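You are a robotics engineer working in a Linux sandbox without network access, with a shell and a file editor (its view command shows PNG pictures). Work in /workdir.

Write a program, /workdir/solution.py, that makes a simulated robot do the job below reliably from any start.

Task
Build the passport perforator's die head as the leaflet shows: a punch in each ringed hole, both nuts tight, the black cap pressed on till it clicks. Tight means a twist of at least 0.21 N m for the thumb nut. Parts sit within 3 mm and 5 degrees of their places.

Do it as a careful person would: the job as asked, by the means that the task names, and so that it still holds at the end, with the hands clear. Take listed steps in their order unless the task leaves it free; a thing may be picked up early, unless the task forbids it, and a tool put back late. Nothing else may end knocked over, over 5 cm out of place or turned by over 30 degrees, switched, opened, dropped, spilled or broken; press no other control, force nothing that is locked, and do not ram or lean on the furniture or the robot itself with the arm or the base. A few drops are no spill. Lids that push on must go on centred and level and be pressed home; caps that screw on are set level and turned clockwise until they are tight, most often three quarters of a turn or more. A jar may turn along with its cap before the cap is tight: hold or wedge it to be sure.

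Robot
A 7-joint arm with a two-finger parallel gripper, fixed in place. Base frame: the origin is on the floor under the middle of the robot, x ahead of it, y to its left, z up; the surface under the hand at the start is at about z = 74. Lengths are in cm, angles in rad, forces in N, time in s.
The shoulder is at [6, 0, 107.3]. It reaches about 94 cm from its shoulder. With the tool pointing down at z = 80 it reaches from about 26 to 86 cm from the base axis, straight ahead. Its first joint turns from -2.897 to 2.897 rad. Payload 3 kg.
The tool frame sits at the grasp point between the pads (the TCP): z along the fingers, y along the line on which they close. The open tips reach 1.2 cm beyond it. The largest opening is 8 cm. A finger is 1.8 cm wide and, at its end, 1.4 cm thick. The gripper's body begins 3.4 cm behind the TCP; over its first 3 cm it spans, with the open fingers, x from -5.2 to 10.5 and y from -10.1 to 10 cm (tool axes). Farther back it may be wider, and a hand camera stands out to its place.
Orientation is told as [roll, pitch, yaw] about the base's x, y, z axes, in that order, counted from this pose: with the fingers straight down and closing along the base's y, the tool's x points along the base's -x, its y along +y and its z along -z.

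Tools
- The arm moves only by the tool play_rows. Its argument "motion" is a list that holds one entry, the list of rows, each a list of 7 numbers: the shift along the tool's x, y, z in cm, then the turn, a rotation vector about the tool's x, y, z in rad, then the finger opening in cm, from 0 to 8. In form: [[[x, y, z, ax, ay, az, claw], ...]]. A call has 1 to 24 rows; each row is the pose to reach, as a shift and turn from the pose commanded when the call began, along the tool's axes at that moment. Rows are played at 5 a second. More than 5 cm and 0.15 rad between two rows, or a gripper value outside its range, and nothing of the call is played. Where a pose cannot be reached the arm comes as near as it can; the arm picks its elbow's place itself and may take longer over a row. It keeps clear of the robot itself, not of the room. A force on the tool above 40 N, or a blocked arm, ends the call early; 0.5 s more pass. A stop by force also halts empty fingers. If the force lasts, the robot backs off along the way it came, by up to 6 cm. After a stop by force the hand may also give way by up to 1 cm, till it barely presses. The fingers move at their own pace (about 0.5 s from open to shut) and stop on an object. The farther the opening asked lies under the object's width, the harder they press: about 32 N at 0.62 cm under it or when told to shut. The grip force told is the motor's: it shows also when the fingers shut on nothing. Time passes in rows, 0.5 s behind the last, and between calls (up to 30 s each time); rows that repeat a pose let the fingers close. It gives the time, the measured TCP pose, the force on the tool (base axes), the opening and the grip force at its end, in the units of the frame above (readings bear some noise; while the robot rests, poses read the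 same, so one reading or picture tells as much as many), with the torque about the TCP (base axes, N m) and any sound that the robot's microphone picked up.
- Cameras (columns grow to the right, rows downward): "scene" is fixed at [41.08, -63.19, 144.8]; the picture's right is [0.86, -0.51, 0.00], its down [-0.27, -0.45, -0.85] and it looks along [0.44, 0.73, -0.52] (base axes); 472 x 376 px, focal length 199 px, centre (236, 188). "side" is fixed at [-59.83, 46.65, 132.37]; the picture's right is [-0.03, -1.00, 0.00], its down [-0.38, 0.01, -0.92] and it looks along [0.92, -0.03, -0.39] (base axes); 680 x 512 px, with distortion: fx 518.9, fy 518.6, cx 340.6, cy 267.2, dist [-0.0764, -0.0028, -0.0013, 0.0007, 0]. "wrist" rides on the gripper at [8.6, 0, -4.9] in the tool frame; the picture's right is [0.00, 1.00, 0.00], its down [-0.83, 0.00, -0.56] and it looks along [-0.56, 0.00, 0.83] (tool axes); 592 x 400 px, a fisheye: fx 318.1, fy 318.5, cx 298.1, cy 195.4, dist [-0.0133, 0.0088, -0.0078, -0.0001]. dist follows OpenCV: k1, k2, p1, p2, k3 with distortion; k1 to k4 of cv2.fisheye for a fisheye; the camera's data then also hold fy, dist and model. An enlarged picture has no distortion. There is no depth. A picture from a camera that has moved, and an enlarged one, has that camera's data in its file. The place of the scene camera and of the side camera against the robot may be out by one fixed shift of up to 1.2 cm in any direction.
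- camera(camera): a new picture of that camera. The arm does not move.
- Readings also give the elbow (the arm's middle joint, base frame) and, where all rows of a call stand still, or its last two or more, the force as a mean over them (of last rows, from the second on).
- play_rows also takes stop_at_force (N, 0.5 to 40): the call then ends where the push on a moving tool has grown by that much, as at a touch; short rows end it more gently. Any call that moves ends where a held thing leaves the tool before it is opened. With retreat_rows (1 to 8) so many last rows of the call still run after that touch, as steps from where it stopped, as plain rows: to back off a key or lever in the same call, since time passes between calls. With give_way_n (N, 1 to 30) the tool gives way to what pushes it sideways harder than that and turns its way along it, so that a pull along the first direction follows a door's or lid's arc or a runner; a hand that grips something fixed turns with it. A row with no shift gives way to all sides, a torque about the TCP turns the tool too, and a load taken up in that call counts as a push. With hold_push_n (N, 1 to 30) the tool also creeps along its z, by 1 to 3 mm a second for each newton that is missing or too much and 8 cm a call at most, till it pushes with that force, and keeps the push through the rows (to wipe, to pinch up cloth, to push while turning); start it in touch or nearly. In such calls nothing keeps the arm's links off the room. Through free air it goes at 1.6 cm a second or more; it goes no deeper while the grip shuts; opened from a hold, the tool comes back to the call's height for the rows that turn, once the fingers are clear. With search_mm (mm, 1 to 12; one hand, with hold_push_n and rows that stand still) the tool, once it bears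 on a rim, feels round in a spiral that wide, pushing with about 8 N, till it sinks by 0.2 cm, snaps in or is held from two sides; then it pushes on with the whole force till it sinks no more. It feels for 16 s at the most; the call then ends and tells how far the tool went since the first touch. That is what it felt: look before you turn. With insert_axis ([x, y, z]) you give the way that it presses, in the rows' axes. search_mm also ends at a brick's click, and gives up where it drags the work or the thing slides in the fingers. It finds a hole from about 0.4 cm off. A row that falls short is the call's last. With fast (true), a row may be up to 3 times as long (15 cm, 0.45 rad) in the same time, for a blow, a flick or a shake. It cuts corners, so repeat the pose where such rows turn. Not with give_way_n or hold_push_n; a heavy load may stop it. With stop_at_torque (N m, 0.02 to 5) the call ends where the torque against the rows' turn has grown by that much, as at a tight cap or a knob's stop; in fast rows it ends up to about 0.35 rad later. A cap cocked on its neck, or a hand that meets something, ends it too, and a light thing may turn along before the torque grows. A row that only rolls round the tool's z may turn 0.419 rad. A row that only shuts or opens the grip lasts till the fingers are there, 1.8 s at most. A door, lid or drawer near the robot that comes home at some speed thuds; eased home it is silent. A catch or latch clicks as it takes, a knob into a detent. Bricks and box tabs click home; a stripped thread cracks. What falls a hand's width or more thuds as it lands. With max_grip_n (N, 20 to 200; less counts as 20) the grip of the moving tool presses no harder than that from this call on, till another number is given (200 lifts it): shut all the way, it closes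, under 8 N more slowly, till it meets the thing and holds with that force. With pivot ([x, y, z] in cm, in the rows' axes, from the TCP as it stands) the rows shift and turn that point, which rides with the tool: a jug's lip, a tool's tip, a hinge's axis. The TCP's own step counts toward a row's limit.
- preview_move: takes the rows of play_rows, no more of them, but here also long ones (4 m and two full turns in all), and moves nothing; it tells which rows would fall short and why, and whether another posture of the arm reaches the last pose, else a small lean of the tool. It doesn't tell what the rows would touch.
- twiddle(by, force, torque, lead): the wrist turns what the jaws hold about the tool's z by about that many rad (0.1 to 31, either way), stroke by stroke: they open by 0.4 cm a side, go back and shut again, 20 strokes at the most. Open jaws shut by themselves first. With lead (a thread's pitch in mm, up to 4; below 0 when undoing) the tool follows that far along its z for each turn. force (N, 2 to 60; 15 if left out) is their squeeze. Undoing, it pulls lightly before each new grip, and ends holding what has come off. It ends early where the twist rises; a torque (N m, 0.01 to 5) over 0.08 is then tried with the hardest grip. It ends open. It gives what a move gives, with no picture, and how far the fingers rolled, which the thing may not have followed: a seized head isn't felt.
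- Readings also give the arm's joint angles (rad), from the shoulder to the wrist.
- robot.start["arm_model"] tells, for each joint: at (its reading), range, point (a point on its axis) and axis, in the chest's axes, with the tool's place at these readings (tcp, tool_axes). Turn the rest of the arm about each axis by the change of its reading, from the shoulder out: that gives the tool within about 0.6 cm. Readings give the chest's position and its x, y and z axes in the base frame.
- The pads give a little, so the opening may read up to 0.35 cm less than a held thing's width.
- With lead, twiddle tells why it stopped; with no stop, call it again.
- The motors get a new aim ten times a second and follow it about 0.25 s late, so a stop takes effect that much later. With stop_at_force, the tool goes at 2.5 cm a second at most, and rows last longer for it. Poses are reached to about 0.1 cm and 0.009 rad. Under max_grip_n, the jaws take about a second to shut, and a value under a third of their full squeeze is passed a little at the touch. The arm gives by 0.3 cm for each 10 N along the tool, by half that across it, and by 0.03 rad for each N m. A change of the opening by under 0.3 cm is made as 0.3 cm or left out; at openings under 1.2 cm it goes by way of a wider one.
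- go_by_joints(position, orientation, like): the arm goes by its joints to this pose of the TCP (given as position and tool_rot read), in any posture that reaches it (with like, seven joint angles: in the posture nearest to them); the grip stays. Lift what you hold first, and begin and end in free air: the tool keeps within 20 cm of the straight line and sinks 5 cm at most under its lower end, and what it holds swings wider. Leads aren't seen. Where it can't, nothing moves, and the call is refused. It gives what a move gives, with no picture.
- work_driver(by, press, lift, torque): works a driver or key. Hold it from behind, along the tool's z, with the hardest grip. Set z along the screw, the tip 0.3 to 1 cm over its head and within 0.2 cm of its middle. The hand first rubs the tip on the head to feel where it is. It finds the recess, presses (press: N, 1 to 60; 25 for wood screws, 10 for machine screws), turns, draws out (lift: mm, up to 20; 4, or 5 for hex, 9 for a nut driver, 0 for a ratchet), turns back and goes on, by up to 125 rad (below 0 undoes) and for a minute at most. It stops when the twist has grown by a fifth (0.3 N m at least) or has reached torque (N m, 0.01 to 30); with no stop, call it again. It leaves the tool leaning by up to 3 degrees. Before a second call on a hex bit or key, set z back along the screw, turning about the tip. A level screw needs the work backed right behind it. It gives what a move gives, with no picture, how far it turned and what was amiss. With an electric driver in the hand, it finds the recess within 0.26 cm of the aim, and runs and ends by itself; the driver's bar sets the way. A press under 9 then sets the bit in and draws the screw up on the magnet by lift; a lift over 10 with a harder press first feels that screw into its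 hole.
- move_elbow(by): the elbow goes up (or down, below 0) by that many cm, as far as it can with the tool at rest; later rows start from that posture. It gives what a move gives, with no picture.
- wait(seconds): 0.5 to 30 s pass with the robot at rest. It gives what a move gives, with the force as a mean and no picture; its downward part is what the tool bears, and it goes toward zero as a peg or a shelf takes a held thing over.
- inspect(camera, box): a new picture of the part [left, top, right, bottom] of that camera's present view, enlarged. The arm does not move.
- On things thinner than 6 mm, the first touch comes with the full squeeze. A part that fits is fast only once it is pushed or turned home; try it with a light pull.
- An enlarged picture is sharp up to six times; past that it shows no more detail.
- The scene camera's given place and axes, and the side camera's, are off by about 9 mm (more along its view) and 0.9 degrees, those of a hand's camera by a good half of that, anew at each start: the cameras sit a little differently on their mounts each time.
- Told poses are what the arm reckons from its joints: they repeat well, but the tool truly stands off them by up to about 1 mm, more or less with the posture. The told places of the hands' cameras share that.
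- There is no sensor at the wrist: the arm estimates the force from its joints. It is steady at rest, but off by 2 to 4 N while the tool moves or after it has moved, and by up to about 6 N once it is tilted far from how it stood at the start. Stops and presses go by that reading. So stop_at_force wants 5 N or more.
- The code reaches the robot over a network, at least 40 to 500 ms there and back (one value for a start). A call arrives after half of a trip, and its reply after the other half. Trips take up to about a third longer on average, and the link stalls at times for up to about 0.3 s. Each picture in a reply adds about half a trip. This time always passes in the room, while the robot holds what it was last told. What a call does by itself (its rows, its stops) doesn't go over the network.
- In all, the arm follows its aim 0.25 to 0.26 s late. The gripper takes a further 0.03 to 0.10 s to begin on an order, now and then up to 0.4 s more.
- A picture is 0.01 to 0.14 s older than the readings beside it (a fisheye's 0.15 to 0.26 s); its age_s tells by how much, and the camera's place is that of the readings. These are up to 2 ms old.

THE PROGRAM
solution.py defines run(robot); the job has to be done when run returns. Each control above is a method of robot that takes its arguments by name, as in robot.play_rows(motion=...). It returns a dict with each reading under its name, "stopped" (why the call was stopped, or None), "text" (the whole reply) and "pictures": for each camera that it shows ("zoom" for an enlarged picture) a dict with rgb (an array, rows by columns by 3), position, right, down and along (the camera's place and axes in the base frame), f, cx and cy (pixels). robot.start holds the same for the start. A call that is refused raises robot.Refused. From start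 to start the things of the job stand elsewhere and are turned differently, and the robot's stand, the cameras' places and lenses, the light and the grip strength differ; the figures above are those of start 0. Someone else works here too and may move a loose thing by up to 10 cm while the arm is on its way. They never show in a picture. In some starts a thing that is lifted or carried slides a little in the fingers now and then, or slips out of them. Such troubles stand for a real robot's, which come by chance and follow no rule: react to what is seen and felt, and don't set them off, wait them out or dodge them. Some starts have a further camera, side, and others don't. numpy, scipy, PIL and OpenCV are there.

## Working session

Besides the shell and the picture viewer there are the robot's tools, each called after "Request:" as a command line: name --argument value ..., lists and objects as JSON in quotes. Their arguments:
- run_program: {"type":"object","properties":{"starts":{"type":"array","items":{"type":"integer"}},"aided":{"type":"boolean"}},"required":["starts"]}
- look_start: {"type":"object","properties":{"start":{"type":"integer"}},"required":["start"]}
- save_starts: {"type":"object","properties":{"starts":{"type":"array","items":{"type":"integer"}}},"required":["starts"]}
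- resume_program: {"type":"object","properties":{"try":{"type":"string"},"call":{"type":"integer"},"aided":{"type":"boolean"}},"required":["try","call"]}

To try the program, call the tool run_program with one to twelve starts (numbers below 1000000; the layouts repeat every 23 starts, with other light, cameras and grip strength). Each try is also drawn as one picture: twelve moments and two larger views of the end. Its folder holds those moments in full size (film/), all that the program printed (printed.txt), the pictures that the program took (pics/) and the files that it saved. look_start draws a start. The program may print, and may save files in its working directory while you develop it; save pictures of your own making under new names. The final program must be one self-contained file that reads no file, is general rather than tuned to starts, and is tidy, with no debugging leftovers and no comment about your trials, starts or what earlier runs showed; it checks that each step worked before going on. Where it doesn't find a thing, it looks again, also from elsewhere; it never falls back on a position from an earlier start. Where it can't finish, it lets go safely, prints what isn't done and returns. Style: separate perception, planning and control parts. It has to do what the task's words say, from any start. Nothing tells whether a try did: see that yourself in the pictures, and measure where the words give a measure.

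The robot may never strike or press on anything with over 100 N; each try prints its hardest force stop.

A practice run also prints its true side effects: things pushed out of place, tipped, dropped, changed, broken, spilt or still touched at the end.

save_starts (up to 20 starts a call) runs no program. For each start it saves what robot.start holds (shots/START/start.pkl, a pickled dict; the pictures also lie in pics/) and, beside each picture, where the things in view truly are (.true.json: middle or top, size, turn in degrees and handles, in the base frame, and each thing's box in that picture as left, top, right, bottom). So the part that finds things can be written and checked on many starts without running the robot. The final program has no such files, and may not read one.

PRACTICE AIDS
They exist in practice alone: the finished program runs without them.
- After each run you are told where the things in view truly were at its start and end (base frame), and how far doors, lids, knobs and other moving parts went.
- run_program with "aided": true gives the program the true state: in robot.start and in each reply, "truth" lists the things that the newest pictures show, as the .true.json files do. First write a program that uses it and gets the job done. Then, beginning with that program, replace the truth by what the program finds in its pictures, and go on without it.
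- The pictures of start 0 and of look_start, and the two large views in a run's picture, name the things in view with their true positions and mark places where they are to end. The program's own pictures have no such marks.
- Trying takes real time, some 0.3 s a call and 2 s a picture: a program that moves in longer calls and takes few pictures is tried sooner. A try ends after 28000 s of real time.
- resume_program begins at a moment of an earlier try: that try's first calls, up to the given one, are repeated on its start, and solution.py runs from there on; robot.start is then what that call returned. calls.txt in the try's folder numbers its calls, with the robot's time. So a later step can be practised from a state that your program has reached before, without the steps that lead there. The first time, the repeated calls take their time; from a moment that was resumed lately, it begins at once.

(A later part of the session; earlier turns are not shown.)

```bash
cd /workdir && cat dev/cfg.json && wc -l src/* && cat src/70_job.py
```

```text
{"topple":[5,7,9,11],"stop":13,"1":{"topple":[6,8,10,12]},"3":{"topple":[6,8,10,12]},"20":{"topple":[6,8,10,12]}}
     6 src/00_head.py
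   111 src/10_geometry.py
   315 src/20_parts.py
   111 src/30_views.py
   174 src/35_fit.py
    72 src/37_calib.py
   101 src/40_detect.py
   350 src/45_scene.py
    91 src/50_kinematics.py
   434 src/55_plan.py
   130 src/60_arm.py
   579 src/70_job.py
  2474 total
class Handler:
    """Looks round, travels, picks parts up and sets them down."""

    SURVEY_HEIGHT = TABLE + 30.5
    SURVEY_RINGS = ((42, 0.0, 0.25), (58, -1.5, 0.35), (68, -3.0, 0.45))
    SURVEY_STEP = 0.37

    def __init__(self, robot):
        self.arm = Arm(robot)
        self.eye = Eye(robot, self.arm)
        self.kinematics = Kinematics(robot.start)
        self.scene = Scene()
        self.middle_bearing = self.kinematics.bearing(self.arm.aim.p)
        self.tried_grasps, self.suspects, self.sweeps = [], [], 0

    def planner(self, *but):
        return Planner(self.kinematics, self.scene.others(*but), self.arm.aim)

    def go(self, pose, claw=None):
        """Travels to a pose, clear of all things, and keeps the elbow up."""
        claw = self.arm.claw if claw is None else claw
        for _ in range(3):
            path = self.planner().route(pose, max(claw, self.arm.gap), self.arm.load)
            if path is None:
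                raise Mishap("there is no free way")
            arrived = self.arm.play(path + [pose], claw)
            if self.arm.stopped:
                raise Mishap(f"the arm was stopped on its way ({self.arm.stopped})", self.arm.pose.p)
            self.lift_elbow(0.45 if arrived else 0.1)
            if arrived:
                return
        raise Mishap("the arm doesn't get there")

    def lift_elbow(self, slack):
        """Brings the arm back to its elbow-up posture, from high enough for the hand's dip on the way."""
        here = self.arm.aim
        joints = self.kinematics.solve(here)
        if joints is None or abs(joints - self.arm.joints).max() < slack:
            return
        lift = self.planner().headroom(self.arm.joints, joints, self.arm.gap, self.arm.load)
        if lift == 0:
            self.arm.swing(here, joints)
        elif lift and self.kinematics.solve(here.raised(lift)) is not None:
            self.arm.move(here.raised(lift))
            self.arm.swing(here.raised(lift), joints)
            self.arm.move(here)

    def lookout(self, pose, points, shifts):
        """The pose, shifted as little as needed for the camera to see the points past the load."""
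        planner, load = self.planner(), self.arm.load

        def cost(tool):
            room = planner.room(tool, self.arm.gap, load, 1.0)
            shown = Outlook(tool, self.arm.gap, self.eye.mount, load).shows(points).mean()
            return planner.strain(tool) + 0.05 * tool.distance(pose) - 3 * shown - 5 * room

        return min((pose.shifted(shift) for shift in shifts), key=cost)

    def ring_views(self, ring, bearings):
        """Views from high up along an arc round the shoulder, from the nearer end on."""
        radius, spin, pitch = ring
        here = self.kinematics.bearing(self.arm.aim.p)
        views = []
        for bearing in sorted((b for b in bearings if abs(b) < 2.5), reverse=here > np.mean(bearings)):
            pose = self.kinematics.from_polar(radius, bearing, self.SURVEY_HEIGHT, spin, pitch)
            if self.arm.swing(pose, self.kinematics.solve(pose)):
                views.append(self.eye.view())
        return views

    def stagger(self):
        """The share of a step by which a sweep is shifted, so that each looks from other places."""
        self.sweeps += 1
        return 0.38 * (self.sweeps - 1) % 1

    def rise_to_sweep(self):
        """Goes up to the height of the sweeps, clear of the things that are known."""
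        if self.scene.things:
            here = self.kinematics.bearing(self.arm.aim.p)
            self.go(self.kinematics.from_polar(50, here, self.SURVEY_HEIGHT, -1.0, 0.3), 8.0)

    def first_sweep(self):
        """Finds which way the things lie, with a wider sweep if few show; gives the bearings swept and the views."""
        first = self.middle_bearing + self.SURVEY_STEP * self.stagger()
        swept, views = np.zeros(0), []
        for steps in ((-2, -1, 0, 1, 2), (-3, 3), (-4, 4)):
            bearings = first + self.SURVEY_STEP * np.array(steps)
            swept, views = np.r_[swept, bearings], views + self.ring_views(self.SURVEY_RINGS[0], bearings)
            spots = [spot for spot in calibrate(self.eye.mount, views)
                     if abs(spot[2] - TABLE - 12) < 16 and 35 < np.hypot(*spot[:2]) < 100]
            if len(spots) > 15:
                self.middle_bearing = np.percentile([self.kinematics.bearing(spot) for spot in spots], (5, 95)).mean()
                break
        return swept, views

    def survey(self):
        """Looks over the whole table and finds the things on it."""
        self.rise_to_sweep()
        swept, views = self.first_sweep()
        bearings = self.middle_bearing + self.SURVEY_STEP * np.arange(-2.5, 3)
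        further = [b for b in bearings if abs(swept - b).min() > 0.6 * self.SURVEY_STEP]
        views += self.ring_views(self.SURVEY_RINGS[0], further) if further else []
        for ring in self.SURVEY_RINGS[1:]:
            views += self.ring_views(ring, bearings)
        corners = np.array([self.kinematics.from_polar(radius, self.middle_bearing + bearing, 0, 0).p[:2]
                            for radius in (24, 100) for bearing in np.linspace(-1.3, 1.3, 9)])
        self.scene.survey(views, corners.min(0), corners.max(0))
        found = [self.kinematics.bearing(thing.middle) for thing in self.scene.things]
        if found:
            self.middle_bearing = (min(found) + max(found)) / 2

    def look_round(self, place, radius=16.0, closely=False):
        """Looks at a place from several sides and brings the scene up to date there."""
        centre = np.array([*place[:2], TABLE + 1])
        views = []
        for pose in self.planner().viewpoints(centre, 1.7 * radius, 8.0):
            if self.arm.load:
                pose = self.lookout(pose, centre + circle(radius / 2, 0)[0], [*circle(12, 0, count=8)[0], 0 * UP])
            self.go(pose, None if self.arm.load else 8.0)
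            views.append(self.eye.view())
            if closely:
                views.append(self.eye.close_up(place, 4.5))
        if views:
            self.scene.revise(views, centre, radius)

    def look_at_stack(self):
        self.look_round(self.scene.stack()[0].pose.p, 12.0)

    def follow_hint(self):
        """Looks closely at a place where a missing part may have shown, if there is one."""
        hinted = [shape for shape in self.scene.parts_missing() if shape in self.scene.hints]
        if hinted:
            self.look_round(self.scene.hints.pop(hinted[0]), 12.0, closely=True)

    def search_table(self):
        """Looks over the whole table for what is missing, each time from other places."""
        bearings = self.middle_bearing + self.SURVEY_STEP * (np.arange(-3, 3) + self.stagger())
        self.rise_to_sweep()
        views = [view for ring in self.SURVEY_RINGS for view in self.ring_views(ring, bearings)]
        self.scene.revise(views, self.kinematics.from_polar(45, self.middle_bearing, TABLE, 0).p, 55)

    def check_place(self, target):
        """Makes sure by a view from here that the target, and the things round it, are still in their places."""
        views = [self.eye.view()]
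        neighbours = [thing for thing in self.scene.near(target.middle, 14)
                      if thing not in (target, *self.suspects) and self.scene.in_sight(thing, views)]
        gone = [thing for thing in neighbours if not self.scene.still_there(thing, views)]
        self.suspects += gone
        if target.shape.round and not self.scene.in_sight(target, views, 0.4):
            views += self.side_views(target)
        elif target.shape.round and target.pose.tilt > 0.05:
            views.append(self.eye.close_up(target.middle, 3.5))
        if not self.scene.track(target, views, usual_doubt(target.shape, target.pose) / 2):
            self.scene.forget(target)
            raise Mishap(f"the {target.shape.name} isn't in its place", target.middle)
        if gone:
            raise Mishap(f"things have moved round the {target.shape.name}", target.middle)

    def side_views(self, thing):
        """Close views of a thing that is hidden from here, from where it shows; the hand then comes back."""
        here, others, views = self.arm.aim, self.scene.others(thing), []
        for pose in self.planner().viewpoints(thing.middle, 22, self.arm.gap):
            if Sighting(Outlook(pose, self.arm.gap, self.eye.mount), thing.shape, thing.pose, others).share > 0.4:
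                self.go(pose)
                views.append(self.eye.close_up(thing.middle, 3.5))
        self.go(here)
        return views

    def pick(self, thing, use_cost, cramped=False):
        """Takes a thing up; False if there is no way to grasp it."""
        seen_from = None
        for _ in range(4):
            grasp, _ = self.planner(thing).grasp(thing, use_cost, self.tried_grasps, cramped)
            if grasp is None:
                return False
            hover = grasp.tool.raised(HOVER)
            if seen_from and seen_from.distance(hover) < 2.5 and seen_from.angle(hover) < 0.6:
                break
            self.tried_grasps.append(grasp.tool)
            self.go(hover, grasp.width + FINGER_ROOM)
            self.tried_grasps.pop()
            self.check_place(thing)
            seen_from = hover
        self.tried_grasps.append(grasp.tool)
        self.take(thing, grasp)
        self.arm.move(hover)
        return True

    def take(self, thing, grasp):
        """Comes down round a thing from just above, shuts the fingers on it and draws it gently free."""
        hover = grasp.tool.raised(HOVER)
        self.arm.move(hover, grasp.width + FINGER_ROOM)
        if not self.arm.descend(grasp.tool.raised(-0.05 * (grasp.width == PLATE_WIDTH)), 0.5):
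            self.scene.forget(thing)
            raise Mishap(f"the fingers didn't get down round the {thing.shape.name}", thing.middle)
        self.arm.set_fingers(0.0)
        if not grasp.fits(self.arm.gap):
            self.scene.forget(thing)
            raise Mishap(f"the fingers didn't shut on the {thing.shape.name}", thing.middle)
        self.arm.load = Load(thing, self.arm.pose.inverse() @ thing.pose, min(grasp.width, self.arm.gap + 0.4))
        self.scene.take(thing)
        if self.arm.feel(grasp.tool.raised(SHANK), 0.5, 20) > 1.0:
            self.release(HOVER * UP)
            raise Mishap(f"the {thing.shape.name} is stuck", thing.middle)

    def drag_free(self, plate):
        """Drags a plate toward where it can be grasped, if there is a way, and looks where it is then."""
        planner = self.planner(plate)
        way = planner.dragging(plate, self.scene.table) or planner.hauling(plate)
        if way is None:
            raise Mishap(f"the {plate.shape.name} can't be grasped", plate.middle)
        tool, shift = way
        self.go(tool.raised(HOVER), 0.0)
        self.arm.feel(tool.raised(-1.0), 0.25)
        self.arm.wipe(shift, 14)
        self.arm.move(self.arm.aim.raised(HOVER))
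        self.look_round(plate.middle + shift)

    def track_load(self, views):
        """Finds from views how the load sits in the fingers; False if it doesn't show there."""
        load, tool, shape = self.arm.load, self.arm.pose, self.arm.load.thing.shape
        square = squeezed(load.grip, shape)
        guesses = [(square, (0.12, 0.03, 0.12, 0.01, 0.04, 0.01)), (load.grip, (0.12, 0.05, 0.12, 0.03, 0.04, 0.01)),
                   (square, (0.4, 0.04, 0.4, 0.03, 0.2, 0.03))]
        if shape is NUT:
            guesses.append((turned_over(square, NUT), guesses[0][1]))
        views = [view.but(carried=[]) for view in views]
        matcher = Matcher(shape, views, self.scene.things, tool.R, tool.R @ (0.4 * UP - square.p))
        fits = [matcher.fit(tool @ grip, doubt, either_way=shape.round) for grip, doubt in guesses]
        pose, rating = matcher.best([pose for pose, _ in fits])
        if end_on(square, shape) and end_on(tool.inverse() @ pose, shape):  # Its tilt then doesn't show, and is kept.
            pose, rating = matcher.fit(tool @ square, (0.3, 0.04, 0.3, 0.005, 0.005, 0.005), either_way=False)
        if rating > LEAST_RATING:
            load.grip = tool.inverse() @ pose
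        return rating > LEAST_RATING

    def release(self, retreat):
        """Lets go of the load where it is and shifts the hand away."""
        load, self.arm.load = self.arm.load, None
        load.thing.pose = self.arm.pose @ load.grip
        self.scene.put(load.thing)
        self.arm.set_fingers(load.width + FINGER_ROOM)
        self.arm.move(self.arm.aim.shifted(retreat))

    def free_spots(self, thing, near):
        """A choice of spots for a part; more for a plate, since the way it points matters."""
        spots = self.planner(thing).free_spots(thing.shape, self.scene.table, near)
        return list(itertools.islice(spots, 0, 35 if thing.shape.round else 84, 7))

    def stowing_cost(self, thing):
        """A function that rates a load of this thing by how upright it can be set down."""
        planner, spots = self.planner(thing), self.free_spots(thing, thing.middle)[:1 if thing.shape.round else 8]
        return lambda load: next((3 * tilt for tilt, *_ in planner.stowings(load, spots)), np.inf)

    def set_aside(self, use_cost=None):
        """Puts the load on a free spot of the table, if it can be so that a grasp for its use is then possible."""
        load, planner = self.arm.load, self.planner()
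        if not load.upside_down:
            self.track_load([self.eye.view()])
        spots = [spot for near in (self.arm.pose.p, load.thing.middle) for spot in self.free_spots(load.thing, near)]
        ways = list(itertools.islice(planner.stowings(load, spots), 12))
        if not ways:
            raise Mishap(f"there is no free spot for the {load.thing.shape.name}")
        handy = (way for way in ways if use_cost and planner.grasp(Thing(load.thing.shape, way[2]), use_cost)[0])
        _, placing, rest = next(handy, ways[0])
        tool = (placing.goal @ load.grip.inverse()).raised(placing.drop)
        self.go(tool.raised(HOVER))
        self.arm.descend(tool, 0.3)
        self.release(load.retreat(tool))
        load.thing.pose = rest
        if load.upside_down:
            self.scene.forget(load.thing)
            self.look_round(rest.p)

    def let_go(self):
        """Sets the load on a free spot or, failing that, on whatever is under it."""
        try:
            self.set_aside()
        except Mishap:
            if self.arm.load and not self.arm.lost_load():
                height = hand_height(self.arm.pose, self.arm.gap, self.arm.load)
                self.arm.descend(self.arm.aim.raised(0.1 - height))
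                self.release(HOVER * UP)

    def get_clear(self):
        """Lets go of what isn't a load, and lifts the hand out from between the things."""
        if self.arm.lost_load():
            self.arm.load, self.scene.held = None, []
        if not self.arm.load and self.arm.claw == 0:
            self.arm.set_fingers(min(8.0, self.arm.gap + FINGER_ROOM))
        low = hand_height(self.arm.pose, self.arm.gap, self.arm.load)
        self.arm.play(straight(self.arm.aim, self.arm.aim.raised(np.clip(POST_TOP + 1.5 - low, 0.5, 10))))

    def recover(self, place):
        """Gets the hand clear after a mishap, and looks ever more widely for what has changed."""
        place = self.arm.pose.p if self.arm.lost_load() else place
        self.get_clear()
        if not self.scene.stack():
            return
        if place is not None:
            self.look_round(place)
        for look in (self.follow_hint, self.look_at_stack, self.follow_hint, self.search_table, self.follow_hint):
            if self.scene.parts_missing() and not self.arm.load:
                look()


class Job:
    """Builds the die head step by step."""

    PITCH = 0.125
    NUT_GRIP = 30
    TRIES = 8

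    def __init__(self, robot):
        self.hand = Handler(robot)
        self.arm, self.eye, self.scene = self.hand.arm, self.hand.eye, self.hand.scene
        self.refused = robot.Refused

    def steps(self):
        """The leaflet's steps in their order: what is done, and how."""
        seats = [(f"seat a {seat.shape.name}", partial(self.fill, seat)) for seat in SEATS]
        nuts = [(f"{verb} a thumb nut", partial(action, seat))
                for verb, action in (("run down", self.run_down), ("tighten", self.tighten))
                for seat in SEATS if seat.shape is NUT]
        return [("find the parts", self.find_parts), *seats[:-1], *nuts, seats[-1],
                ("press the cap home", self.press_cap)]

    def run(self):
        steps = self.steps()
        try:
            while steps:
                self.persist(steps[0][1])
                steps.pop(0)
        except Exception as trouble:
            left = ", ".join(f"{name} ({count}x)" for name, count in Counter(name for name, _ in steps).items())
            print(f"Stopped: {trouble}. Not done: {left}.")
        else:
            print("The die head is built.")
        self.stand_clear()

    def persist(self, step):
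        """Tries a step till it works, with a recovery after each mishap."""
        trouble = None
        for _ in range(self.TRIES):
            try:
                if trouble:
                    self.hand.recover(trouble.place)
                return step()
            except Mishap as mishap:
                trouble = mishap
        raise trouble

    def stand_clear(self):
        """Puts down what the hand still holds and lifts it away."""
        try:
            self.hand.get_clear()
            if self.arm.load:
                self.hand.let_go()
            self.arm.move(self.arm.aim.raised(np.clip(TABLE + 22 - self.arm.aim.p[2], 0, 12)))
        except (Mishap, self.refused) as trouble:
            print(f"The hand isn't clear: {trouble}.")

    def find_parts(self):
        """Surveys the table; a few parts may stay unseen for now, but not before they were looked for again."""
        self.hand.survey()
        if not self.scene.all(SHOE) or len(self.scene.parts_missing()) > (3 if self.hand.sweeps > 1 else 0):
            raise Mishap("the parts aren't in sight")

    def base(self, shape):
        return next(thing for thing in self.scene.stack() if thing.shape is shape)

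    def placing(self, seat, planner, load, turns=36):
        return planner.placing(load, alike(seat.pose(self.base(seat.base)), seat.shape, turns), seat.entry, seat.drop)

    def seat_cost(self, seat, planner):
        """A function that rates a load for the seat."""
        return lambda load: self.placing(seat, planner, load, 12)[1]

    def fetch(self, seat):
        """Takes up a part for the seat, first one that has landed on the stack; False if it was only got free."""
        parts = sorted(self.scene.loose(seat.shape), key=lambda part: -self.hand.kinematics.polar(part.pose)[0])
        if not parts:
            raise Mishap(f"no loose {seat.shape.name} is in sight")
        strays = [part for part in parts if part.middle[2] > TABLE + 2.5]
        if self.pick_any(strays, seat):
            return True
        if any(map(self.make_room, strays)):
            return False
        if self.pick_any([part for part in parts if part not in strays], seat):
            return True
        if seat.shape.round:
            raise Mishap(f"the {seat.shape.name} can't be grasped", parts[0].middle)
        self.hand.drag_free(parts[0])
        return False

    def make_room(self, stray):
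        """Sets aside the seated punch that is nearest to a stray part; False if there is none to take."""
        def gap(punch):
            return np.linalg.norm(stray.cloud() - punch.pose(UP * PUNCH.height), axis=1).min()

        for punch in sorted((part for part in self.scene.top() if part.shape is PUNCH), key=gap):
            if gap(punch) < 3.0 and self.hand.pick(punch, self.hand.stowing_cost(punch)):
                self.hand.set_aside()
                return True
        return False

    def pick_any(self, parts, seat):
        """Takes up one of the parts, with a grasp that suits the seat or else to set it down more handily."""
        return (any(self.hand.pick(part, self.seat_cost(seat, self.hand.planner(part))) for part in parts)
                or any(self.hand.pick(part, self.hand.stowing_cost(part), cramped=True) for part in parts))

    def fill(self, last):
        """Sees to it that a seat, and each seat before it, has its part; gives that of the last."""
        seats = SEATS[:SEATS.index(last) + 1]
        for _ in range(16):
            parts = {seat: self.scene.occupant(seat) for seat in SEATS if seat in seats or seat.shape is last.shape}
            empty = [seat for seat in seats if parts[seat] is None]
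            if not empty:
                return parts[last]
            if self.arm.load and self.arm.load.thing.shape is not empty[0].shape:
                self.hand.set_aside()
            if self.arm.load or self.fetch(empty[0]):
                self.deliver(empty[0])
        raise Mishap(f"no grasp of the {last.shape.name} suits its seat")

    def deliver(self, seat):
        """Puts the load on the seat or, if it can't go there as it is held, sets it down for a better grasp."""
        part, placing = self.arm.load.thing, self.arm.load.misses < 2 and self.sight(seat)
        if placing:
            self.insert(seat, placing)
            self.confirm(seat, part)
        else:
            self.hand.set_aside(self.seat_cost(seat, self.hand.planner()))

    def sight(self, seat):
        """Brings the load over the seat and measures both; gives the placing, or None if the grasp doesn't suit."""
        load, base = self.arm.load, self.base(seat.base)
        for _ in range(3):
            placing, _ = self.placing(seat, self.hand.planner(), load)
            if placing is None:
                return None
            hover = (placing.goal @ load.grip.inverse()).raised(seat.entry + 1.6)
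            self.hand.go(hover if seat.shape.round else self.plate_lookout(hover))
            on_base = base.pose.inverse() @ placing.goal
            views = [self.eye.view()]
            if seat.shape.round:
                views.append(self.eye.close_up(seat.pose(base).p + (seat.entry + 1.6) * UP, 3.2))
            if not self.hand.track_load(views):
                load.misses += 1
                raise Mishap(f"the {seat.shape.name} doesn't show in the fingers")
            if not self.scene.track_stack(views, base):
                load.misses += 1
                raise Mishap("the stack doesn't show in its place", base.middle)
            if not self.scene.check_top(views):
                self.hand.set_aside()
                raise Mishap("a part has left its seat", base.middle)
            placing, _ = self.hand.planner().placing(load, [base.pose @ on_base], seat.entry, seat.drop)
            if placing and (placing.goal @ load.grip.inverse()).angle(hover) < 0.15:
                return placing
        return None

    def plate_lookout(self, hover):
        """A pose near the hover from which the plate hides neither the posts nor the parts it is to lie on."""
        shoe = self.base(SHOE).pose
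        posts = [shoe(circle(0.7, z, x)[0]) for x in POSTS for z in (POST_TOP - 1, POST_TOP)]
        below = [part.middle + circle(0.7, 1.0)[0] for part in self.scene.top()]
        shifts = [side * reach * shoe.R[:, 1] for side in (-1, 1) for reach in (4.5, 6, 7.5, 9, 10.5)]
        return self.hand.lookout(hover, np.vstack(posts + below), shifts)

    def insert(self, seat, placing):
        """Lowers the load into the seat and lets go; a plate first comes to rest there, if the fingers reach."""
        tool = placing.goal @ self.arm.load.grip.inverse()
        lowest = tool.p[2] + (placing.drop or (0.05 if seat.shape.round else -0.12))
        self.arm.move(tool.raised(seat.entry + 1.6))
        self.arm.line_up(tool.raised(seat.entry + 0.3))
        for reach in (0.18, 0.18, 0.35, 0):
            self.arm.feel(Pose((*self.arm.aim.p[:2], lowest), self.arm.aim.R), 0.25)
            if self.arm.pose.p[2] - tool.p[2] - placing.drop < 0.3:
                if seat.shape is BACKING_PLATE:
                    self.arm.wiggle(0.15)  # One end may hang on the shoulder that the posts have just over this seat.
                return self.hand.release(max(4.0, seat.entry - placing.drop) * UP)
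            if reach:
                self.arm.wiggle(reach)
        self.arm.load.misses += 1
        raise Mishap(f"the {seat.shape.name} doesn't go home")

    def confirm(self, seat, part):
        """Checks by a view that the part has come to rest in its seat."""
        base = self.base(seat.base)
        part.pose = min(alike(seat.pose(base), part.shape), key=part.pose.angle)
        self.scene.seated.append(part)
        views = [self.eye.view()]
        if part.shape is PUNCH:
            views.append(self.eye.close_up(part.pose(PUNCH.height * UP), 3.2))
        self.scene.track_stack(views)
        pose = self.scene.locate(part, views, (0.04, 0.04, 0.3, 0.01, 0.01, 0.005))
        if pose is None or pose.distance(part.pose) > 0.35 or not seat.holds(Thing(part.shape, pose), base):
            self.scene.seated.remove(part)
            raise Mishap(f"the {part.shape.name} isn't in its seat", base.middle)
        if not self.scene.check_top(views):
            raise Mishap("a part has left its seat", base.middle)

    def over_nut(self, nut, spin, rise=0.0):
        return Pose(nut.pose.p + (1.55 + rise) * UP, hand_axes(self.hand.kinematics.bearing(nut.pose.p) - spin))

    def gauge(self, nut):
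        """Looks at a nut from above it; tells how far it has yet to go down."""
        self.hand.go(self.over_nut(nut, self.hand.kinematics.spin(self.arm.aim), 4.0), 3.8)
        views = [self.eye.view(), self.eye.close_up(nut.middle, 3.0)]
        plate = self.base(BACKING_PLATE)
        if not self.scene.track_stack(views) or not self.scene.track(nut, views, (0.02, 0.02, 0.25, 0, 0, 0)):
            raise Mishap("the thumb nut doesn't show on its post", nut.middle)
        return plate.pose.inverse()(nut.pose.p)[2] - 0.6

    def strokes(self, nut, angle):
        """Turns a nut clockwise by the angle, stroke by stroke, following it down."""
        kinematics = self.hand.kinematics
        offset = self.arm.joints[6] - kinematics.spin(self.arm.pose)
        low, high = kinematics.low[6] - offset + 0.25, kinematics.high[6] - offset - 0.25
        count = int(angle / (high - low)) + 1
        stroke = angle / count
        low = np.clip(kinematics.spin(self.arm.aim), low, high - stroke)
        self.hand.go(self.over_nut(nut, low, 3.0), 3.8)
        if not self.arm.descend(self.over_nut(nut, low)):
            raise Mishap("the fingers didn't get down round the thumb nut")
        spins = np.linspace(low, low + stroke, int(stroke / 0.4) + 2)
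        for number in range(count):
            if number:
                self.arm.play([self.over_nut(nut, spin) for spin in spins[::-1]], 3.8)
            sink = (spins - low) * self.PITCH / (2 * np.pi)
            path = [self.over_nut(nut, spin, -depth) for spin, depth in zip(spins, sink)]
            if not self.arm.play(path, 0.0, max_grip_n=self.NUT_GRIP):
                raise Mishap(f"turning the thumb nut was stopped ({self.arm.stopped})")
            nut.pose = nut.pose.raised(-sink[-1])
        self.arm.set_fingers(3.8)

    def run_down(self, seat):
        """Screws a nut down to just over the plate, so that neither nut tips the plate."""
        nut = self.fill(seat)
        for _ in range(3):
            height = self.gauge(nut)
            if height < 0.22:
                return
            self.strokes(nut, (height - 0.08) / self.PITCH * 2 * np.pi)
        raise Mishap("the thumb nut doesn't run down")

    def tighten(self, seat):
        """Turns a nut till the twist has risen, then once more with the full grip."""
        nut = self.fill(seat)
        self.gauge(nut)
        if not self.arm.descend(self.over_nut(nut, self.hand.kinematics.spin(self.arm.aim))):
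            raise Mishap("the fingers didn't get down round the thumb nut")
        for _ in range(2):
            self.arm.twiddle(by=12.0, lead=10 * self.PITCH, torque=0.26)
            if self.arm.stopped:
                break
        self.gauge(nut)
        self.strokes(nut, 2.0)
        if self.gauge(nut) > 0.25:
            raise Mishap("the thumb nut isn't down on the plate")

    def press_cap(self):
        """Presses on the cap with the shut fingers, ever harder till it clicks."""
        cap = self.fill(SEATS[-1])
        spin = self.hand.kinematics.spin(self.arm.aim)
        top = Pose(cap.pose.p + (CAP.height + 1.2) * UP, hand_axes(self.hand.kinematics.bearing(cap.pose.p) - spin))
        self.hand.go(top.raised(2.5), 0.0)
        self.arm.sounds.clear()
        for force in (20, 28, 36):
            self.arm.move(top.raised(0.5))
            self.arm.feel(top.raised(-1.6), 0.1, force)
            if self.arm.sounds:
                break
        self.arm.move(top.raised(4.0))
        if not self.arm.sounds:
            raise Mishap("the cap doesn't click")


def run(robot):
    Job(robot).run()
```

```bash
cd /workdir && cat src/45_scene.py src/60_arm.py
```

```text
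def find_leaflet(spots, views):
    """The leaflet, from the spots of its print, which lie in one leaning plane; or None."""
    spots = spots[(spots[:, 2] > TABLE + 2) & (spots[:, 2] < TABLE + 27) & (np.hypot(*spots[:, :2].T) < 135)]
    setback = (spots[:, 2] - TABLE) * np.tan(LEAFLET_LEAN)
    on_face, facing = np.zeros(len(spots), bool), 0.0
    for yaw in np.arange(0, 2 * np.pi, 0.01):
        depths = spots @ turn(yaw * UP)[:, 1] - setback
        close = abs(depths[:, None] - depths[::3]) < 0.5
        if close.size and close.sum(0).max() > on_face.sum():
            on_face, facing = close[:, close.sum(0).argmax()], yaw
    if on_face.sum() < 15:
        return None
    axes = turn(facing * UP)
    along, depths, _ = (spots[on_face] @ axes).T
    origin = axes @ (np.mean(np.percentile(along, (2, 98))), np.median(depths - setback[on_face]), TABLE)
    rough = Pose(origin, axes @ turn((-LEAFLET_LEAN, 0, 0)))
    return Thing(LEAFLET, Matcher(LEAFLET, views, axes=axes).fit(rough, (2.0, 0.3, 0, 0, 0, 0.015))[0])


RESTING_TILTS = {SPRING: [np.pi / 2], PUNCH: [np.pi / 2 - 0.12, np.pi],
                 NUT: [np.pi / 2, np.pi], CAP: [np.pi / 2, np.pi]}
PROPPED = np.array([0.25, 0.25, 0.25, 0.16, 0.16, 0.1])
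TUMBLED = np.array([0.9, 0.9, 0.9, 0.1, 0.1, 0.1])
LEAST_RATING, HINT_RATING = 0.27, 0.09


def resting(shape, tilt, yaw, lean=0.0):
    """A shape's pose, tipped about its x and y, with its middle over the origin and its lowest point level with it."""
    axes = turn(yaw * UP) @ turn((tilt, lean, 0))
    x, y, _ = axes[:, 2] * shape.height / 2
    return Pose((-x, -y, -(shape.cloud @ axes[2]).min()), axes)


def upright_postures(shape):
    """The ways a shape may stand about, each with the edges that then show from above."""
    heights = (0, 0.8, 1.4) if shape in PLATES else (0,)
    yaws = [0] if shape.round else np.arange(0, np.pi, np.pi / 45)
    return [(Pose.level(0, 0, z, yaw), shape.top) for yaw in yaws for z in heights]


def fallen_postures(shape):
    """Groups of like ways in which a shape may lie or stick in its floor, each with the edges that show from above."""
    groups = [[resting(shape, tilt, yaw) for yaw in yaws] for tilt in RESTING_TILTS.get(shape, [])
              for yaws in (np.arange(24).reshape(8, 3) * np.pi / 12 if tilt < 2 else [[0]])]
    groups += [[Pose(-SHANK * UP)]] * (shape is PUNCH)
    return [[(pose, [shape.outline(pose.inverse()(100 * UP))]) for pose in group] for group in groups]


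def tumbled(shape, views, low, high):
    """Rough poses of a plate that may lie anyhow: rolled round the line along which its colour shows from all sides."""
    spots = np.random.default_rng(0).uniform((*low, TABLE), (*high, TABLE + POST_TOP + 1), (1000, 500, 3))
    maps = [np.dstack([shape.paint(view.rgb * view.mount.balance), np.ones(view.rgb.shape[:2])]).astype(np.float32)
            * view.uncovered()[..., None] for view in views]
    found, seen = sum(sample(image, view.pixels(spots)) for image, view in zip(maps, views)).transpose(2, 0, 1)
    suit = found / (seen + 1)
    body = spots[suit > max(0.3, 0.7 * suit.max())]
    if len(body) < 10:
        return []
    body = body[np.linalg.norm(body - np.median(body, axis=0), axis=1) < 12]
    along = np.linalg.eigh(np.cov(body.T))[1][:, -1]
    middle = body.mean(0) + along * np.percentile((body - body.mean(0)) @ along, (3, 97)).mean()
    across = unit(np.cross(UP, along))
    frame = Pose(middle, np.c_[along, across, np.cross(along, across)])
    return [frame @ Pose(R=turn((roll, 0, 0))) @ Pose((0, -np.sign(roll) * aside, -0.3))
            for roll in np.linspace(-1.65, 1.65, 12) for aside in (0, 2.5)]


def usual_doubt(shape, pose):
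    """How a thing of this shape may be off a rough pose in which it rests."""
    if shape in PLATES:
        return np.array([0.4, 0.4, 0.5, 0.12, 0.12, 0.05])
    if not shape.round:
        return np.array([0.3, 0.3, 0, 0, 0, 0.03])
    flat = min(abs(pose.tilt - tilt) for tilt in [0, *RESTING_TILTS[shape]]) < 1e-3
    return np.array([0.15, 0.15, 0, 0, 0, 0.1 * (abs(pose.R[2, 2]) < 0.98)]) if flat else PROPPED / 2


def fallen_fits(matcher, rough):
    """Poses near a rough one that the views bear out, each with its support; the part may lie propped up."""
    doubt = usual_doubt(matcher.shape, rough)
    pose, support = matcher.fit(rough, doubt)
    fits = [(pose, support), matcher.best([matcher.refine(rough, doubt)])]
    if support > 0.12:
        propped, gain = matcher.fit(pose, PROPPED if matcher.shape.round else 1.8 * doubt)
        fits.append((propped, gain - 0.06))
    return fits


def shifted_fits(matcher, pose, doubt):
    """Further fits of a plate: its long edges also suit a pose that is off lengthwise, its holes one a row off."""
    lengthwise = Matcher(matcher.shape, matcher.views, matcher.others, pose.R)
    roughs = [lengthwise.search(pose, (3.0, 0, 0, 0, 0, 0))]
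    if matcher.shape is not BACKING_PLATE:
        roughs += [pose @ Pose((*hole, 0)) for hole in HOLES if 0 < np.hypot(*hole) < 3]
    return [matcher.fit(rough, doubt) for rough in roughs]


def odds(pose):
    """The weight of a fallen part's pose; one that shows only a punch's head suits too many pictures."""
    return 0.75 if pose.p[2] < TABLE - 1 else 1.5


def sunk(thing):
    """Whether a thing would have to reach into the table, with more than the shank of an upright punch."""
    allowed = SHANK + 0.3 if thing.shape is PUNCH and thing.pose.tilt < 0.05 else 0.3 if thing.shape.round else 0.6
    return thing.cloud()[:, 2].min() < TABLE - allowed


def overlap(thing, other):
    """Whether two things would have to share their space."""
    points = other.pose.inverse()(thing.pose(thing.shape.core))
    inside = np.any([solid.distance(points) == 0 for solid in other.shape.solids], axis=0)
    return inside.mean() > 0.25 or np.linalg.norm(thing.middle - other.middle) < 0.9


class TableTop:
    """Where the table top is: what has its colour, and what that encloses."""

    def __init__(self, overview):
        off_hue = np.ptp(np.log((overview.colour + 8) / np.add(TABLE_COLOUR, 8)), axis=-1)
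        like = (off_hue < 0.16) & (overview.colour[..., 0] > 150)
        like = cv2.morphologyEx(like.astype(np.uint8), cv2.MORPH_OPEN, np.ones((21, 21), np.uint8))
        _, areas, sizes, _ = cv2.connectedComponentsWithStats(like)
        sizes = sizes[1:, cv2.CC_STAT_AREA]
        rows, columns = np.nonzero(np.isin(areas, 1 + np.flatnonzero(sizes > 0.08 * sizes.max())))
        hull = ConvexHull(overview.origin + np.c_[columns, rows] * overview.CELL)
        spread = np.vstack([hull.points[hull.vertices], hull.points[::47]])
        self.cloud = np.c_[spread, np.full(len(spread), TABLE)]
        self.outline, self.low, self.high = hull.equations, hull.min_bound - 4, hull.max_bound + 4

    def inset(self, points):
        """How far the outermost of the points is inside the table's edge."""
        return -(points[..., :2] @ self.outline[:, :2].T + self.outline[:, 2]).max()


class Scene:
    """The things on the table as last seen; the stack is the shoe and the parts seated on it."""

    SEARCH_ORDER = (SHOE, BLOCK, HOLDER, BACKING_PLATE, DIE_PLATE, SPRING, CAP, REST, NUT, PUNCH)

    def __init__(self):
        self.things, self.seated, self.held, self.hints, self.table = [], [], [], {}, None

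    def all(self, shape):
        return [thing for thing in self.things if thing.shape is shape]

    def loose(self, shape):
        return [thing for thing in self.all(shape) if thing not in self.seated]

    def others(self, *things):
        return [thing for thing in self.things if thing not in things]

    def lacking(self, shape):
        return shape.count - sum(thing.shape is shape for thing in self.things + self.held)

    def missing(self):
        return [shape for shape in self.SEARCH_ORDER if self.lacking(shape)]

    def parts_missing(self):
        return [shape for shape in self.missing() if shape not in (BLOCK, REST)]

    def forget(self, thing):
        self.things, self.seated = self.others(thing), [part for part in self.seated if part is not thing]

    def take(self, thing):
        self.forget(thing)
        self.held = [thing]

    def put(self, thing):
        self.things, self.held = self.things + [thing], []

    def survey(self, views, low, high):
        """Calibrates the camera on views of the whole table and finds the things in them."""
        mount, self.things = views[0].mount, []
        spots = calibrate(mount, views)
        mount.balance = mount.balance * TABLE_COLOUR / Overview(views[::3], low, high).table_colour()
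        self.table = TableTop(Overview(views, low, high))
        low, high = self.table.low, self.table.high
        self.find(views, Overview(views, low, high), (SHOE, BLOCK, SPRING, CAP))
        if self.things:
            adjust(mount, views, self.things, np.array([0.3, 0.3, 0.3, 0.005, 0.005, 0.005]))
        self.things += filter(None, [find_leaflet(spots, views)])
        self.find(views, Overview(views, low, high, self.all(LEAFLET)), self.missing())
        self.find_anyhow(views, low, high)

    def accept(self, shape, rated):
        """Adds missing things in the best possible of the rated poses; a doubtful one becomes a hint."""
        for pose, rating in sorted(rated, key=lambda pair: -pair[1]):
            thing = Thing(shape, pose)
            if rating <= HINT_RATING or not self.lacking(shape):
                return
            if sunk(thing) or any(overlap(thing, other) for other in self.things):
                continue
            if rating < LEAST_RATING:
                self.hints[shape] = thing.middle
                return
            self.things = self.things + [thing]

    def find(self, views, overview, shapes):
        """Adds the missing things of these shapes that stand upright on the table."""
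        for shape in shapes:
            self.accept(shape, self.standing(shape, views, overview))

    def find_anyhow(self, views, low, high):
        """Adds the missing things, however they stand or lie."""
        self.hints = {}
        overview = self.missing() and Overview(views, low, high, self.all(LEAFLET))
        for shape in self.missing() if self.all(SHOE) else ():
            fallen = self.fallen(shape, views, low, high) if shape in self.parts_missing() else []
            self.accept(shape, self.standing(shape, views, overview) + fallen)

    def standing(self, shape, views, overview):
        """Rated poses of a shape upright on the table."""
        matcher = Matcher(shape, views, self.things)
        roughs = overview.candidates(shape, upright_postures(shape), self.lacking(shape) + 4, self.things, self.table)
        fits = [matcher.fit(rough, usual_doubt(shape, rough)) for rough in roughs]
        return [(pose, support * ramp(matcher.paint(pose), -0.25, 0.6)) for pose, support in fits]

    def fallen(self, shape, views, low, high):
        """Rated poses of a part however it lies, from what the known things leave unaccounted for."""
        rests = [view.without(self.things, self.table) for view in views]
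        matcher, novel = Matcher(shape, views, self.things), Matcher(shape, rests, self.things)
        roughs = [pose for overview in [Overview(rests, low, high), *(self.perches(rests) if shape.round else ())]
                  for postures in [upright_postures(shape), *fallen_postures(shape)]
                  for pose in overview.candidates(shape, postures, self.lacking(shape) + 2, self.things, self.table)]
        roughs = sorted(((novel.paint(pose), pose) for pose in roughs + self.niches(shape)), key=lambda pair: -pair[0])
        likely = [pose for paint, pose in roughs[:6 + 6 * self.lacking(shape)] if paint > 0.1]
        fits = [fit for pose in likely for fit in fallen_fits(matcher, pose)]
        if shape in PLATES and all(support < 0.55 for _, support in fits):
            fits += [matcher.fit(rough, TUMBLED) for rough in tumbled(shape, rests, low, high)]
        return [(pose, support * odds(pose) * ramp(novel.paint(pose), 0.15, 0.6)) for pose, support in fits]

    def perches(self, views):
        """Overviews of the faces in sight on which a part may have landed."""
        tops = [thing for thing in self.things
                if not thing.shape.round and thing.shape is not LEAFLET and self.in_sight(thing, views, 0.2)]
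        floors = [(thing, thing.pose(UP * thing.shape.solids[0].high[2])[2]) for thing in tops]
        floors += [(thing, floor + 1.0) for thing, floor in floors if thing.shape is HOLDER and thing in self.seated]
        return [Overview(views, thing.cloud().min(0)[:2] - 4, thing.cloud().max(0)[:2] + 4, floor=floor)
                for thing, floor in floors]

    def niches(self, shape):
        """The poses of a part that has fallen onto a post or into a hole of the stack."""
        return [seat.pose(base) for seat in NICHES for base in self.stack()
                if seat.shape is shape and base.shape is seat.base]

    def revise(self, views, centre, radius):
        """Checks the things round a place against new views, and looks there for those that are missing."""
        middle = np.clip(centre[:2], self.table.low, self.table.high)
        low, high = np.maximum(middle - radius - 14, self.table.low), np.minimum(middle + radius + 14, self.table.high)
        if np.linalg.norm((self.stack()[0].pose.p - centre)[:2]) < radius + 5 and not self.track_stack(views):
            self.find_stack(views, low, high)
        self.check_top(views)
        for thing in self.near(centre, radius):
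            if self.in_sight(thing, views) and not self.track(thing, views, usual_doubt(thing.shape, thing.pose) / 2):
                self.forget(thing)
        self.find_anyhow(views, low, high)

    def find_stack(self, views, low, high):
        """Looks for a stack that was moved, by its uppermost plate."""
        top = [thing for thing in self.stack() if not thing.shape.round][-1]
        others = self.others(*self.stack())
        overview = Overview(views, low, high, self.all(LEAFLET), top.pose.p[2])
        below = top.pose.inverse() @ self.stack()[0].pose
        roughs = [Pose((*pose.p[:2], top.pose.p[2]), pose.R) @ Pose.level(0, 0, 0, yaw) @ below for yaw in (0, np.pi)
                  for pose in overview.candidates(top.shape, upright_postures(top.shape), 4, others, self.table)]
        matcher = Matcher(Group(self.stack()), views, others)
        fits = [matcher.fit(rough, usual_doubt(SHOE, rough)) for rough in roughs]
        pose, rating = max(fits, key=lambda fit: fit[1], default=(None, 0))
        if rating > LEAST_RATING:
            self.move_stack(self.stack()[0], pose)

    def near(self, centre, radius):
        """The things round a place that stand by themselves."""
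        return [thing for thing in self.others(*self.stack()) if thing.shape is not LEAFLET
                and np.linalg.norm((thing.middle - centre)[:2]) < radius + thing.shape.radius / 2]

    def in_sight(self, thing, views, share=0.55):
        return any(s.share > share for s in Matcher(thing.shape, views, self.others(thing)).sightings(thing.pose))

    def still_there(self, thing, views):
        """Whether the views show a thing near its place, which is left as it is."""
        matcher = Matcher(thing.shape, views, self.others(thing))
        return matcher.fit(thing.pose, usual_doubt(thing.shape, thing.pose) / 2)[1] > 0.15

    def locate(self, thing, views, doubt):
        """Where the views show a thing; None if they don't show it near its place."""
        matcher = Matcher(thing.shape, views, self.others(thing))
        pose, rating = matcher.fit(thing.pose, doubt)
        if thing.shape in PLATES and 0.2 < rating < 0.65:
            rivals = [(rival, support - 0.1) for rival, support in shifted_fits(matcher, pose, doubt)]
            pose, rating = max([(pose, rating), *rivals], key=lambda fit: fit[1])
        if thing.shape is PUNCH and abs(pose.R[2, 2]) < 0.7:
            rating *= 1 + ramp(matcher.paint(pose), 0.3, 0.6)  # Its outline mirrors what it lies on, and is faint.
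        return pose if rating > LEAST_RATING else None

    def track(self, thing, views, doubt):
        """Sets a thing to where the views show it; False if they don't."""
        pose = self.locate(thing, views, doubt)
        thing.pose = pose or thing.pose
        return pose is not None

    def stack(self):
        return self.all(SHOE) + self.seated

    def top(self):
        """The uppermost parts of the stack."""
        return [part for part in self.seated if part.shape is self.seated[-1].shape]

    def occupant(self, seat):
        """The part in a seat, or None; one that has fallen into it counts as seated from now on."""
        part = next((thing for thing in self.things if any(seat.holds(thing, base) for base in self.stack())), None)
        if part and part not in self.seated:
            self.seated.append(part)
        return part

    def check_top(self, views):
        """Forgets those of the stack's uppermost parts that the views show to be gone; False if there are any."""
        def gone(part):
            if part.shape is not PUNCH:
                return self.in_sight(part, views, 0.25) and not self.still_there(part, views)
            others = self.others(part)
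            _, empty = Matcher(EMPTY_HOLE, views, others).fit(part.pose.raised(SHANK), (0.04, 0.04, 0, 0, 0, 0))
            _, filled = Matcher(PUNCH, views, others).fit(part.pose, (0.04, 0.04, 0.03, 0, 0, 0))
            return empty > max(filled, 0.1) + 0.14

        lost = list(filter(gone, self.top()))
        for part in lost:
            self.forget(part)
        return not lost

    def move_stack(self, base, pose):
        """Sets one part of the stack to a pose and takes the rest along."""
        shift = pose @ base.pose.inverse()
        for thing in self.stack():
            thing.pose = (shift @ thing.pose).squared()

    def track_stack(self, views, base=None):
        """Sets the stack to where the views show it, and then more closely by one of its parts."""
        shoe = self.stack()[0]
        level = Pose.level(*shoe.pose.p[:2], TABLE, shoe.pose.yaw)
        matcher = Matcher(Group(self.stack()), views, self.others(*self.stack()))
        pose, rating = matcher.fit(level, (0.2, 0.2, 0.07, 0.002, 0.002, 0.015))
        if rating < LEAST_RATING:
            return False
        self.move_stack(shoe, pose)
        if base:
            matcher = Matcher(base.shape, views, self.others(base))
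            self.move_stack(base, matcher.refine(base.pose, (0.04, 0.04, 0.03, 0.001, 0.001, 0.003), (0.08, 0.04)))
        return True
# =====================================================================================
# Control
# =====================================================================================


class Mishap(Exception):
    """A step didn't work; it may be tried again after a look round the place, if one is given."""

    def __init__(self, reason, place=None):
        super().__init__(reason)
        self.place = place


class Arm:
    """Moves the hand through poses given in the base frame."""

    ROWS_PER_CALL = 24

    def __init__(self, robot):
        self.robot, self.claw, self.sounds, self.load = robot, 8.0, [], None
        self.read(robot.start)
        self.aim = self.pose

    def read(self, reply):
        self.pose = Pose(reply["position"], Rotation.from_euler("xyz", reply["tool_rot"]).as_matrix() @ FINGERS_DOWN)
        self.gap, self.joints, self.stopped = reply["finger_gap"], reply["joint angles"], reply.get("stopped")
        self.short = "out of reach" in reply.get("text", "")
        self.sounds += [line for line in reply.get("text", "").splitlines() if line.startswith("heard")]

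    def lost_load(self):
        return self.load is not None and (self.gap < self.load.width / 2 or "left the tool" in (self.stopped or ""))

    def play(self, path, claw=None, **options):
        """Goes through the poses; False if the arm was stopped or fell short."""
        self.claw = self.claw if claw is None else claw
        for first in range(0, len(path), self.ROWS_PER_CALL):
            poses = path[first:first + self.ROWS_PER_CALL]
            steps = [self.aim.inverse() @ pose for pose in poses]
            rows = [np.r_[step.p, turn_vector(step.R), self.claw].tolist() for step in steps]
            self.read(self.robot.play_rows(motion=[rows], **options))
            if self.stopped or self.short:
                self.aim = self.pose
                if self.lost_load():
                    raise Mishap(f"the {self.load.thing.shape.name} slipped out of the fingers")
                return False
            self.aim = poses[-1]
        self.aim = self.aim.toward(self.pose, 0.5)
        return True

    def swing(self, pose, joints):
        """Goes by the joints to a pose in free air, in the given posture; False if there is no way."""
        angles = Rotation.from_matrix(pose.R @ FINGERS_DOWN).as_euler("xyz").tolist()
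        try:
            self.read(self.robot.go_by_joints(position=pose.p.tolist(), orientation=angles, like=joints.tolist()))
        except self.robot.Refused:
            return False
        self.aim = self.pose
        if self.stopped:
            raise Mishap(f"the arm was stopped ({self.stopped})")
        return True

    def move(self, pose, claw=None):
        """Goes straight to a pose in free air and comes to rest there."""
        if not self.play(straight(self.aim, pose) + [pose], claw):
            raise Mishap(f"the arm was stopped ({self.stopped or 'out of reach'})")

    def feel(self, pose, step=0.4, force=7.0):
        """Goes toward a pose, slowly at last, till it is there or touches something; tells how far short it is."""
        near = pose.toward(self.aim, min(1, 0.45 / (pose.distance(self.aim) + 1e-6)))
        self.play(straight(self.aim, near, step) + straight(near, pose, min(step, 0.12)), stop_at_force=force)
        return self.pose.distance(pose)

    def descend(self, pose, step=0.4):
        """Feels down to a pose; False if something is in the way. As the force reading wavers, it tries twice."""
        if self.feel(pose, step) < 0.3:
            return True
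        self.move(self.aim.raised(0.4))
        return self.feel(pose, step) < 0.3

    def line_up(self, pose):
        """Comes down the last bit to a pose, as exactly as the joints allow."""
        self.move(pose.raised(0.5))
        for height in (0.25, 0.1, 0.0):
            if height < 0.25 and np.linalg.norm((self.pose.p - pose.p)[:2]) < 0.04 and self.pose.angle(pose) < 0.007:
                break
            self.move(pose.raised(height))

    def wiggle(self, reach):
        """Circles ever wider under a light push, to slip off a rim."""
        middle = self.aim.raised(-0.15)
        path = [middle.nudged([reach * s * np.cos(16 * s), reach * s * np.sin(16 * s), 0, 0, 0, 0.01 * np.sin(25 * s)])
                for s in np.linspace(0.05, 1, 20)]
        self.play(path + [middle], stop_at_force=25)

    def wipe(self, shift, push):
        """Presses down on what is under the fingers and goes along by the shift."""
        path = [self.aim] * 3 + straight(self.aim, self.aim.shifted(shift), 0.25)
        self.play(path, hold_push_n=push, insert_axis=(-UP @ self.aim.R).tolist())
        self.aim = self.pose

    def set_fingers(self, claw):
        self.play([self.aim], claw)

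    def twiddle(self, **options):
        self.read(self.robot.twiddle(**options))
        self.aim, self.claw = self.pose, self.gap


class Eye:
    """Takes views with the wrist camera."""

    def __init__(self, robot, arm):
        self.robot, self.arm = robot, arm
        self.mount = Mount(arm.pose, robot.camera(camera="wrist")["pictures"]["wrist"])

    def situation(self):
        return self.arm.pose, self.arm.gap, self.mount, self.arm.load

    def view(self):
        return View(self.robot.camera(camera="wrist")["pictures"]["wrist"], *self.situation())

    def close_up(self, centre, radius):
        """An enlarged view of a place."""
        lens = self.mount.lens
        local = (self.arm.pose @ self.mount.pose).inverse()(centre)
        half = np.clip(radius / np.linalg.norm(local) * lens.focal[0], 50, 190)
        middle = np.clip(lens.pixels(local), half, lens.size - half)
        box = [int(side) for side in (*(middle - half), *(middle + half))]
        picture = self.robot.inspect(camera="wrist", box=box)["pictures"]["zoom"]
        return View(picture, *self.situation())
```

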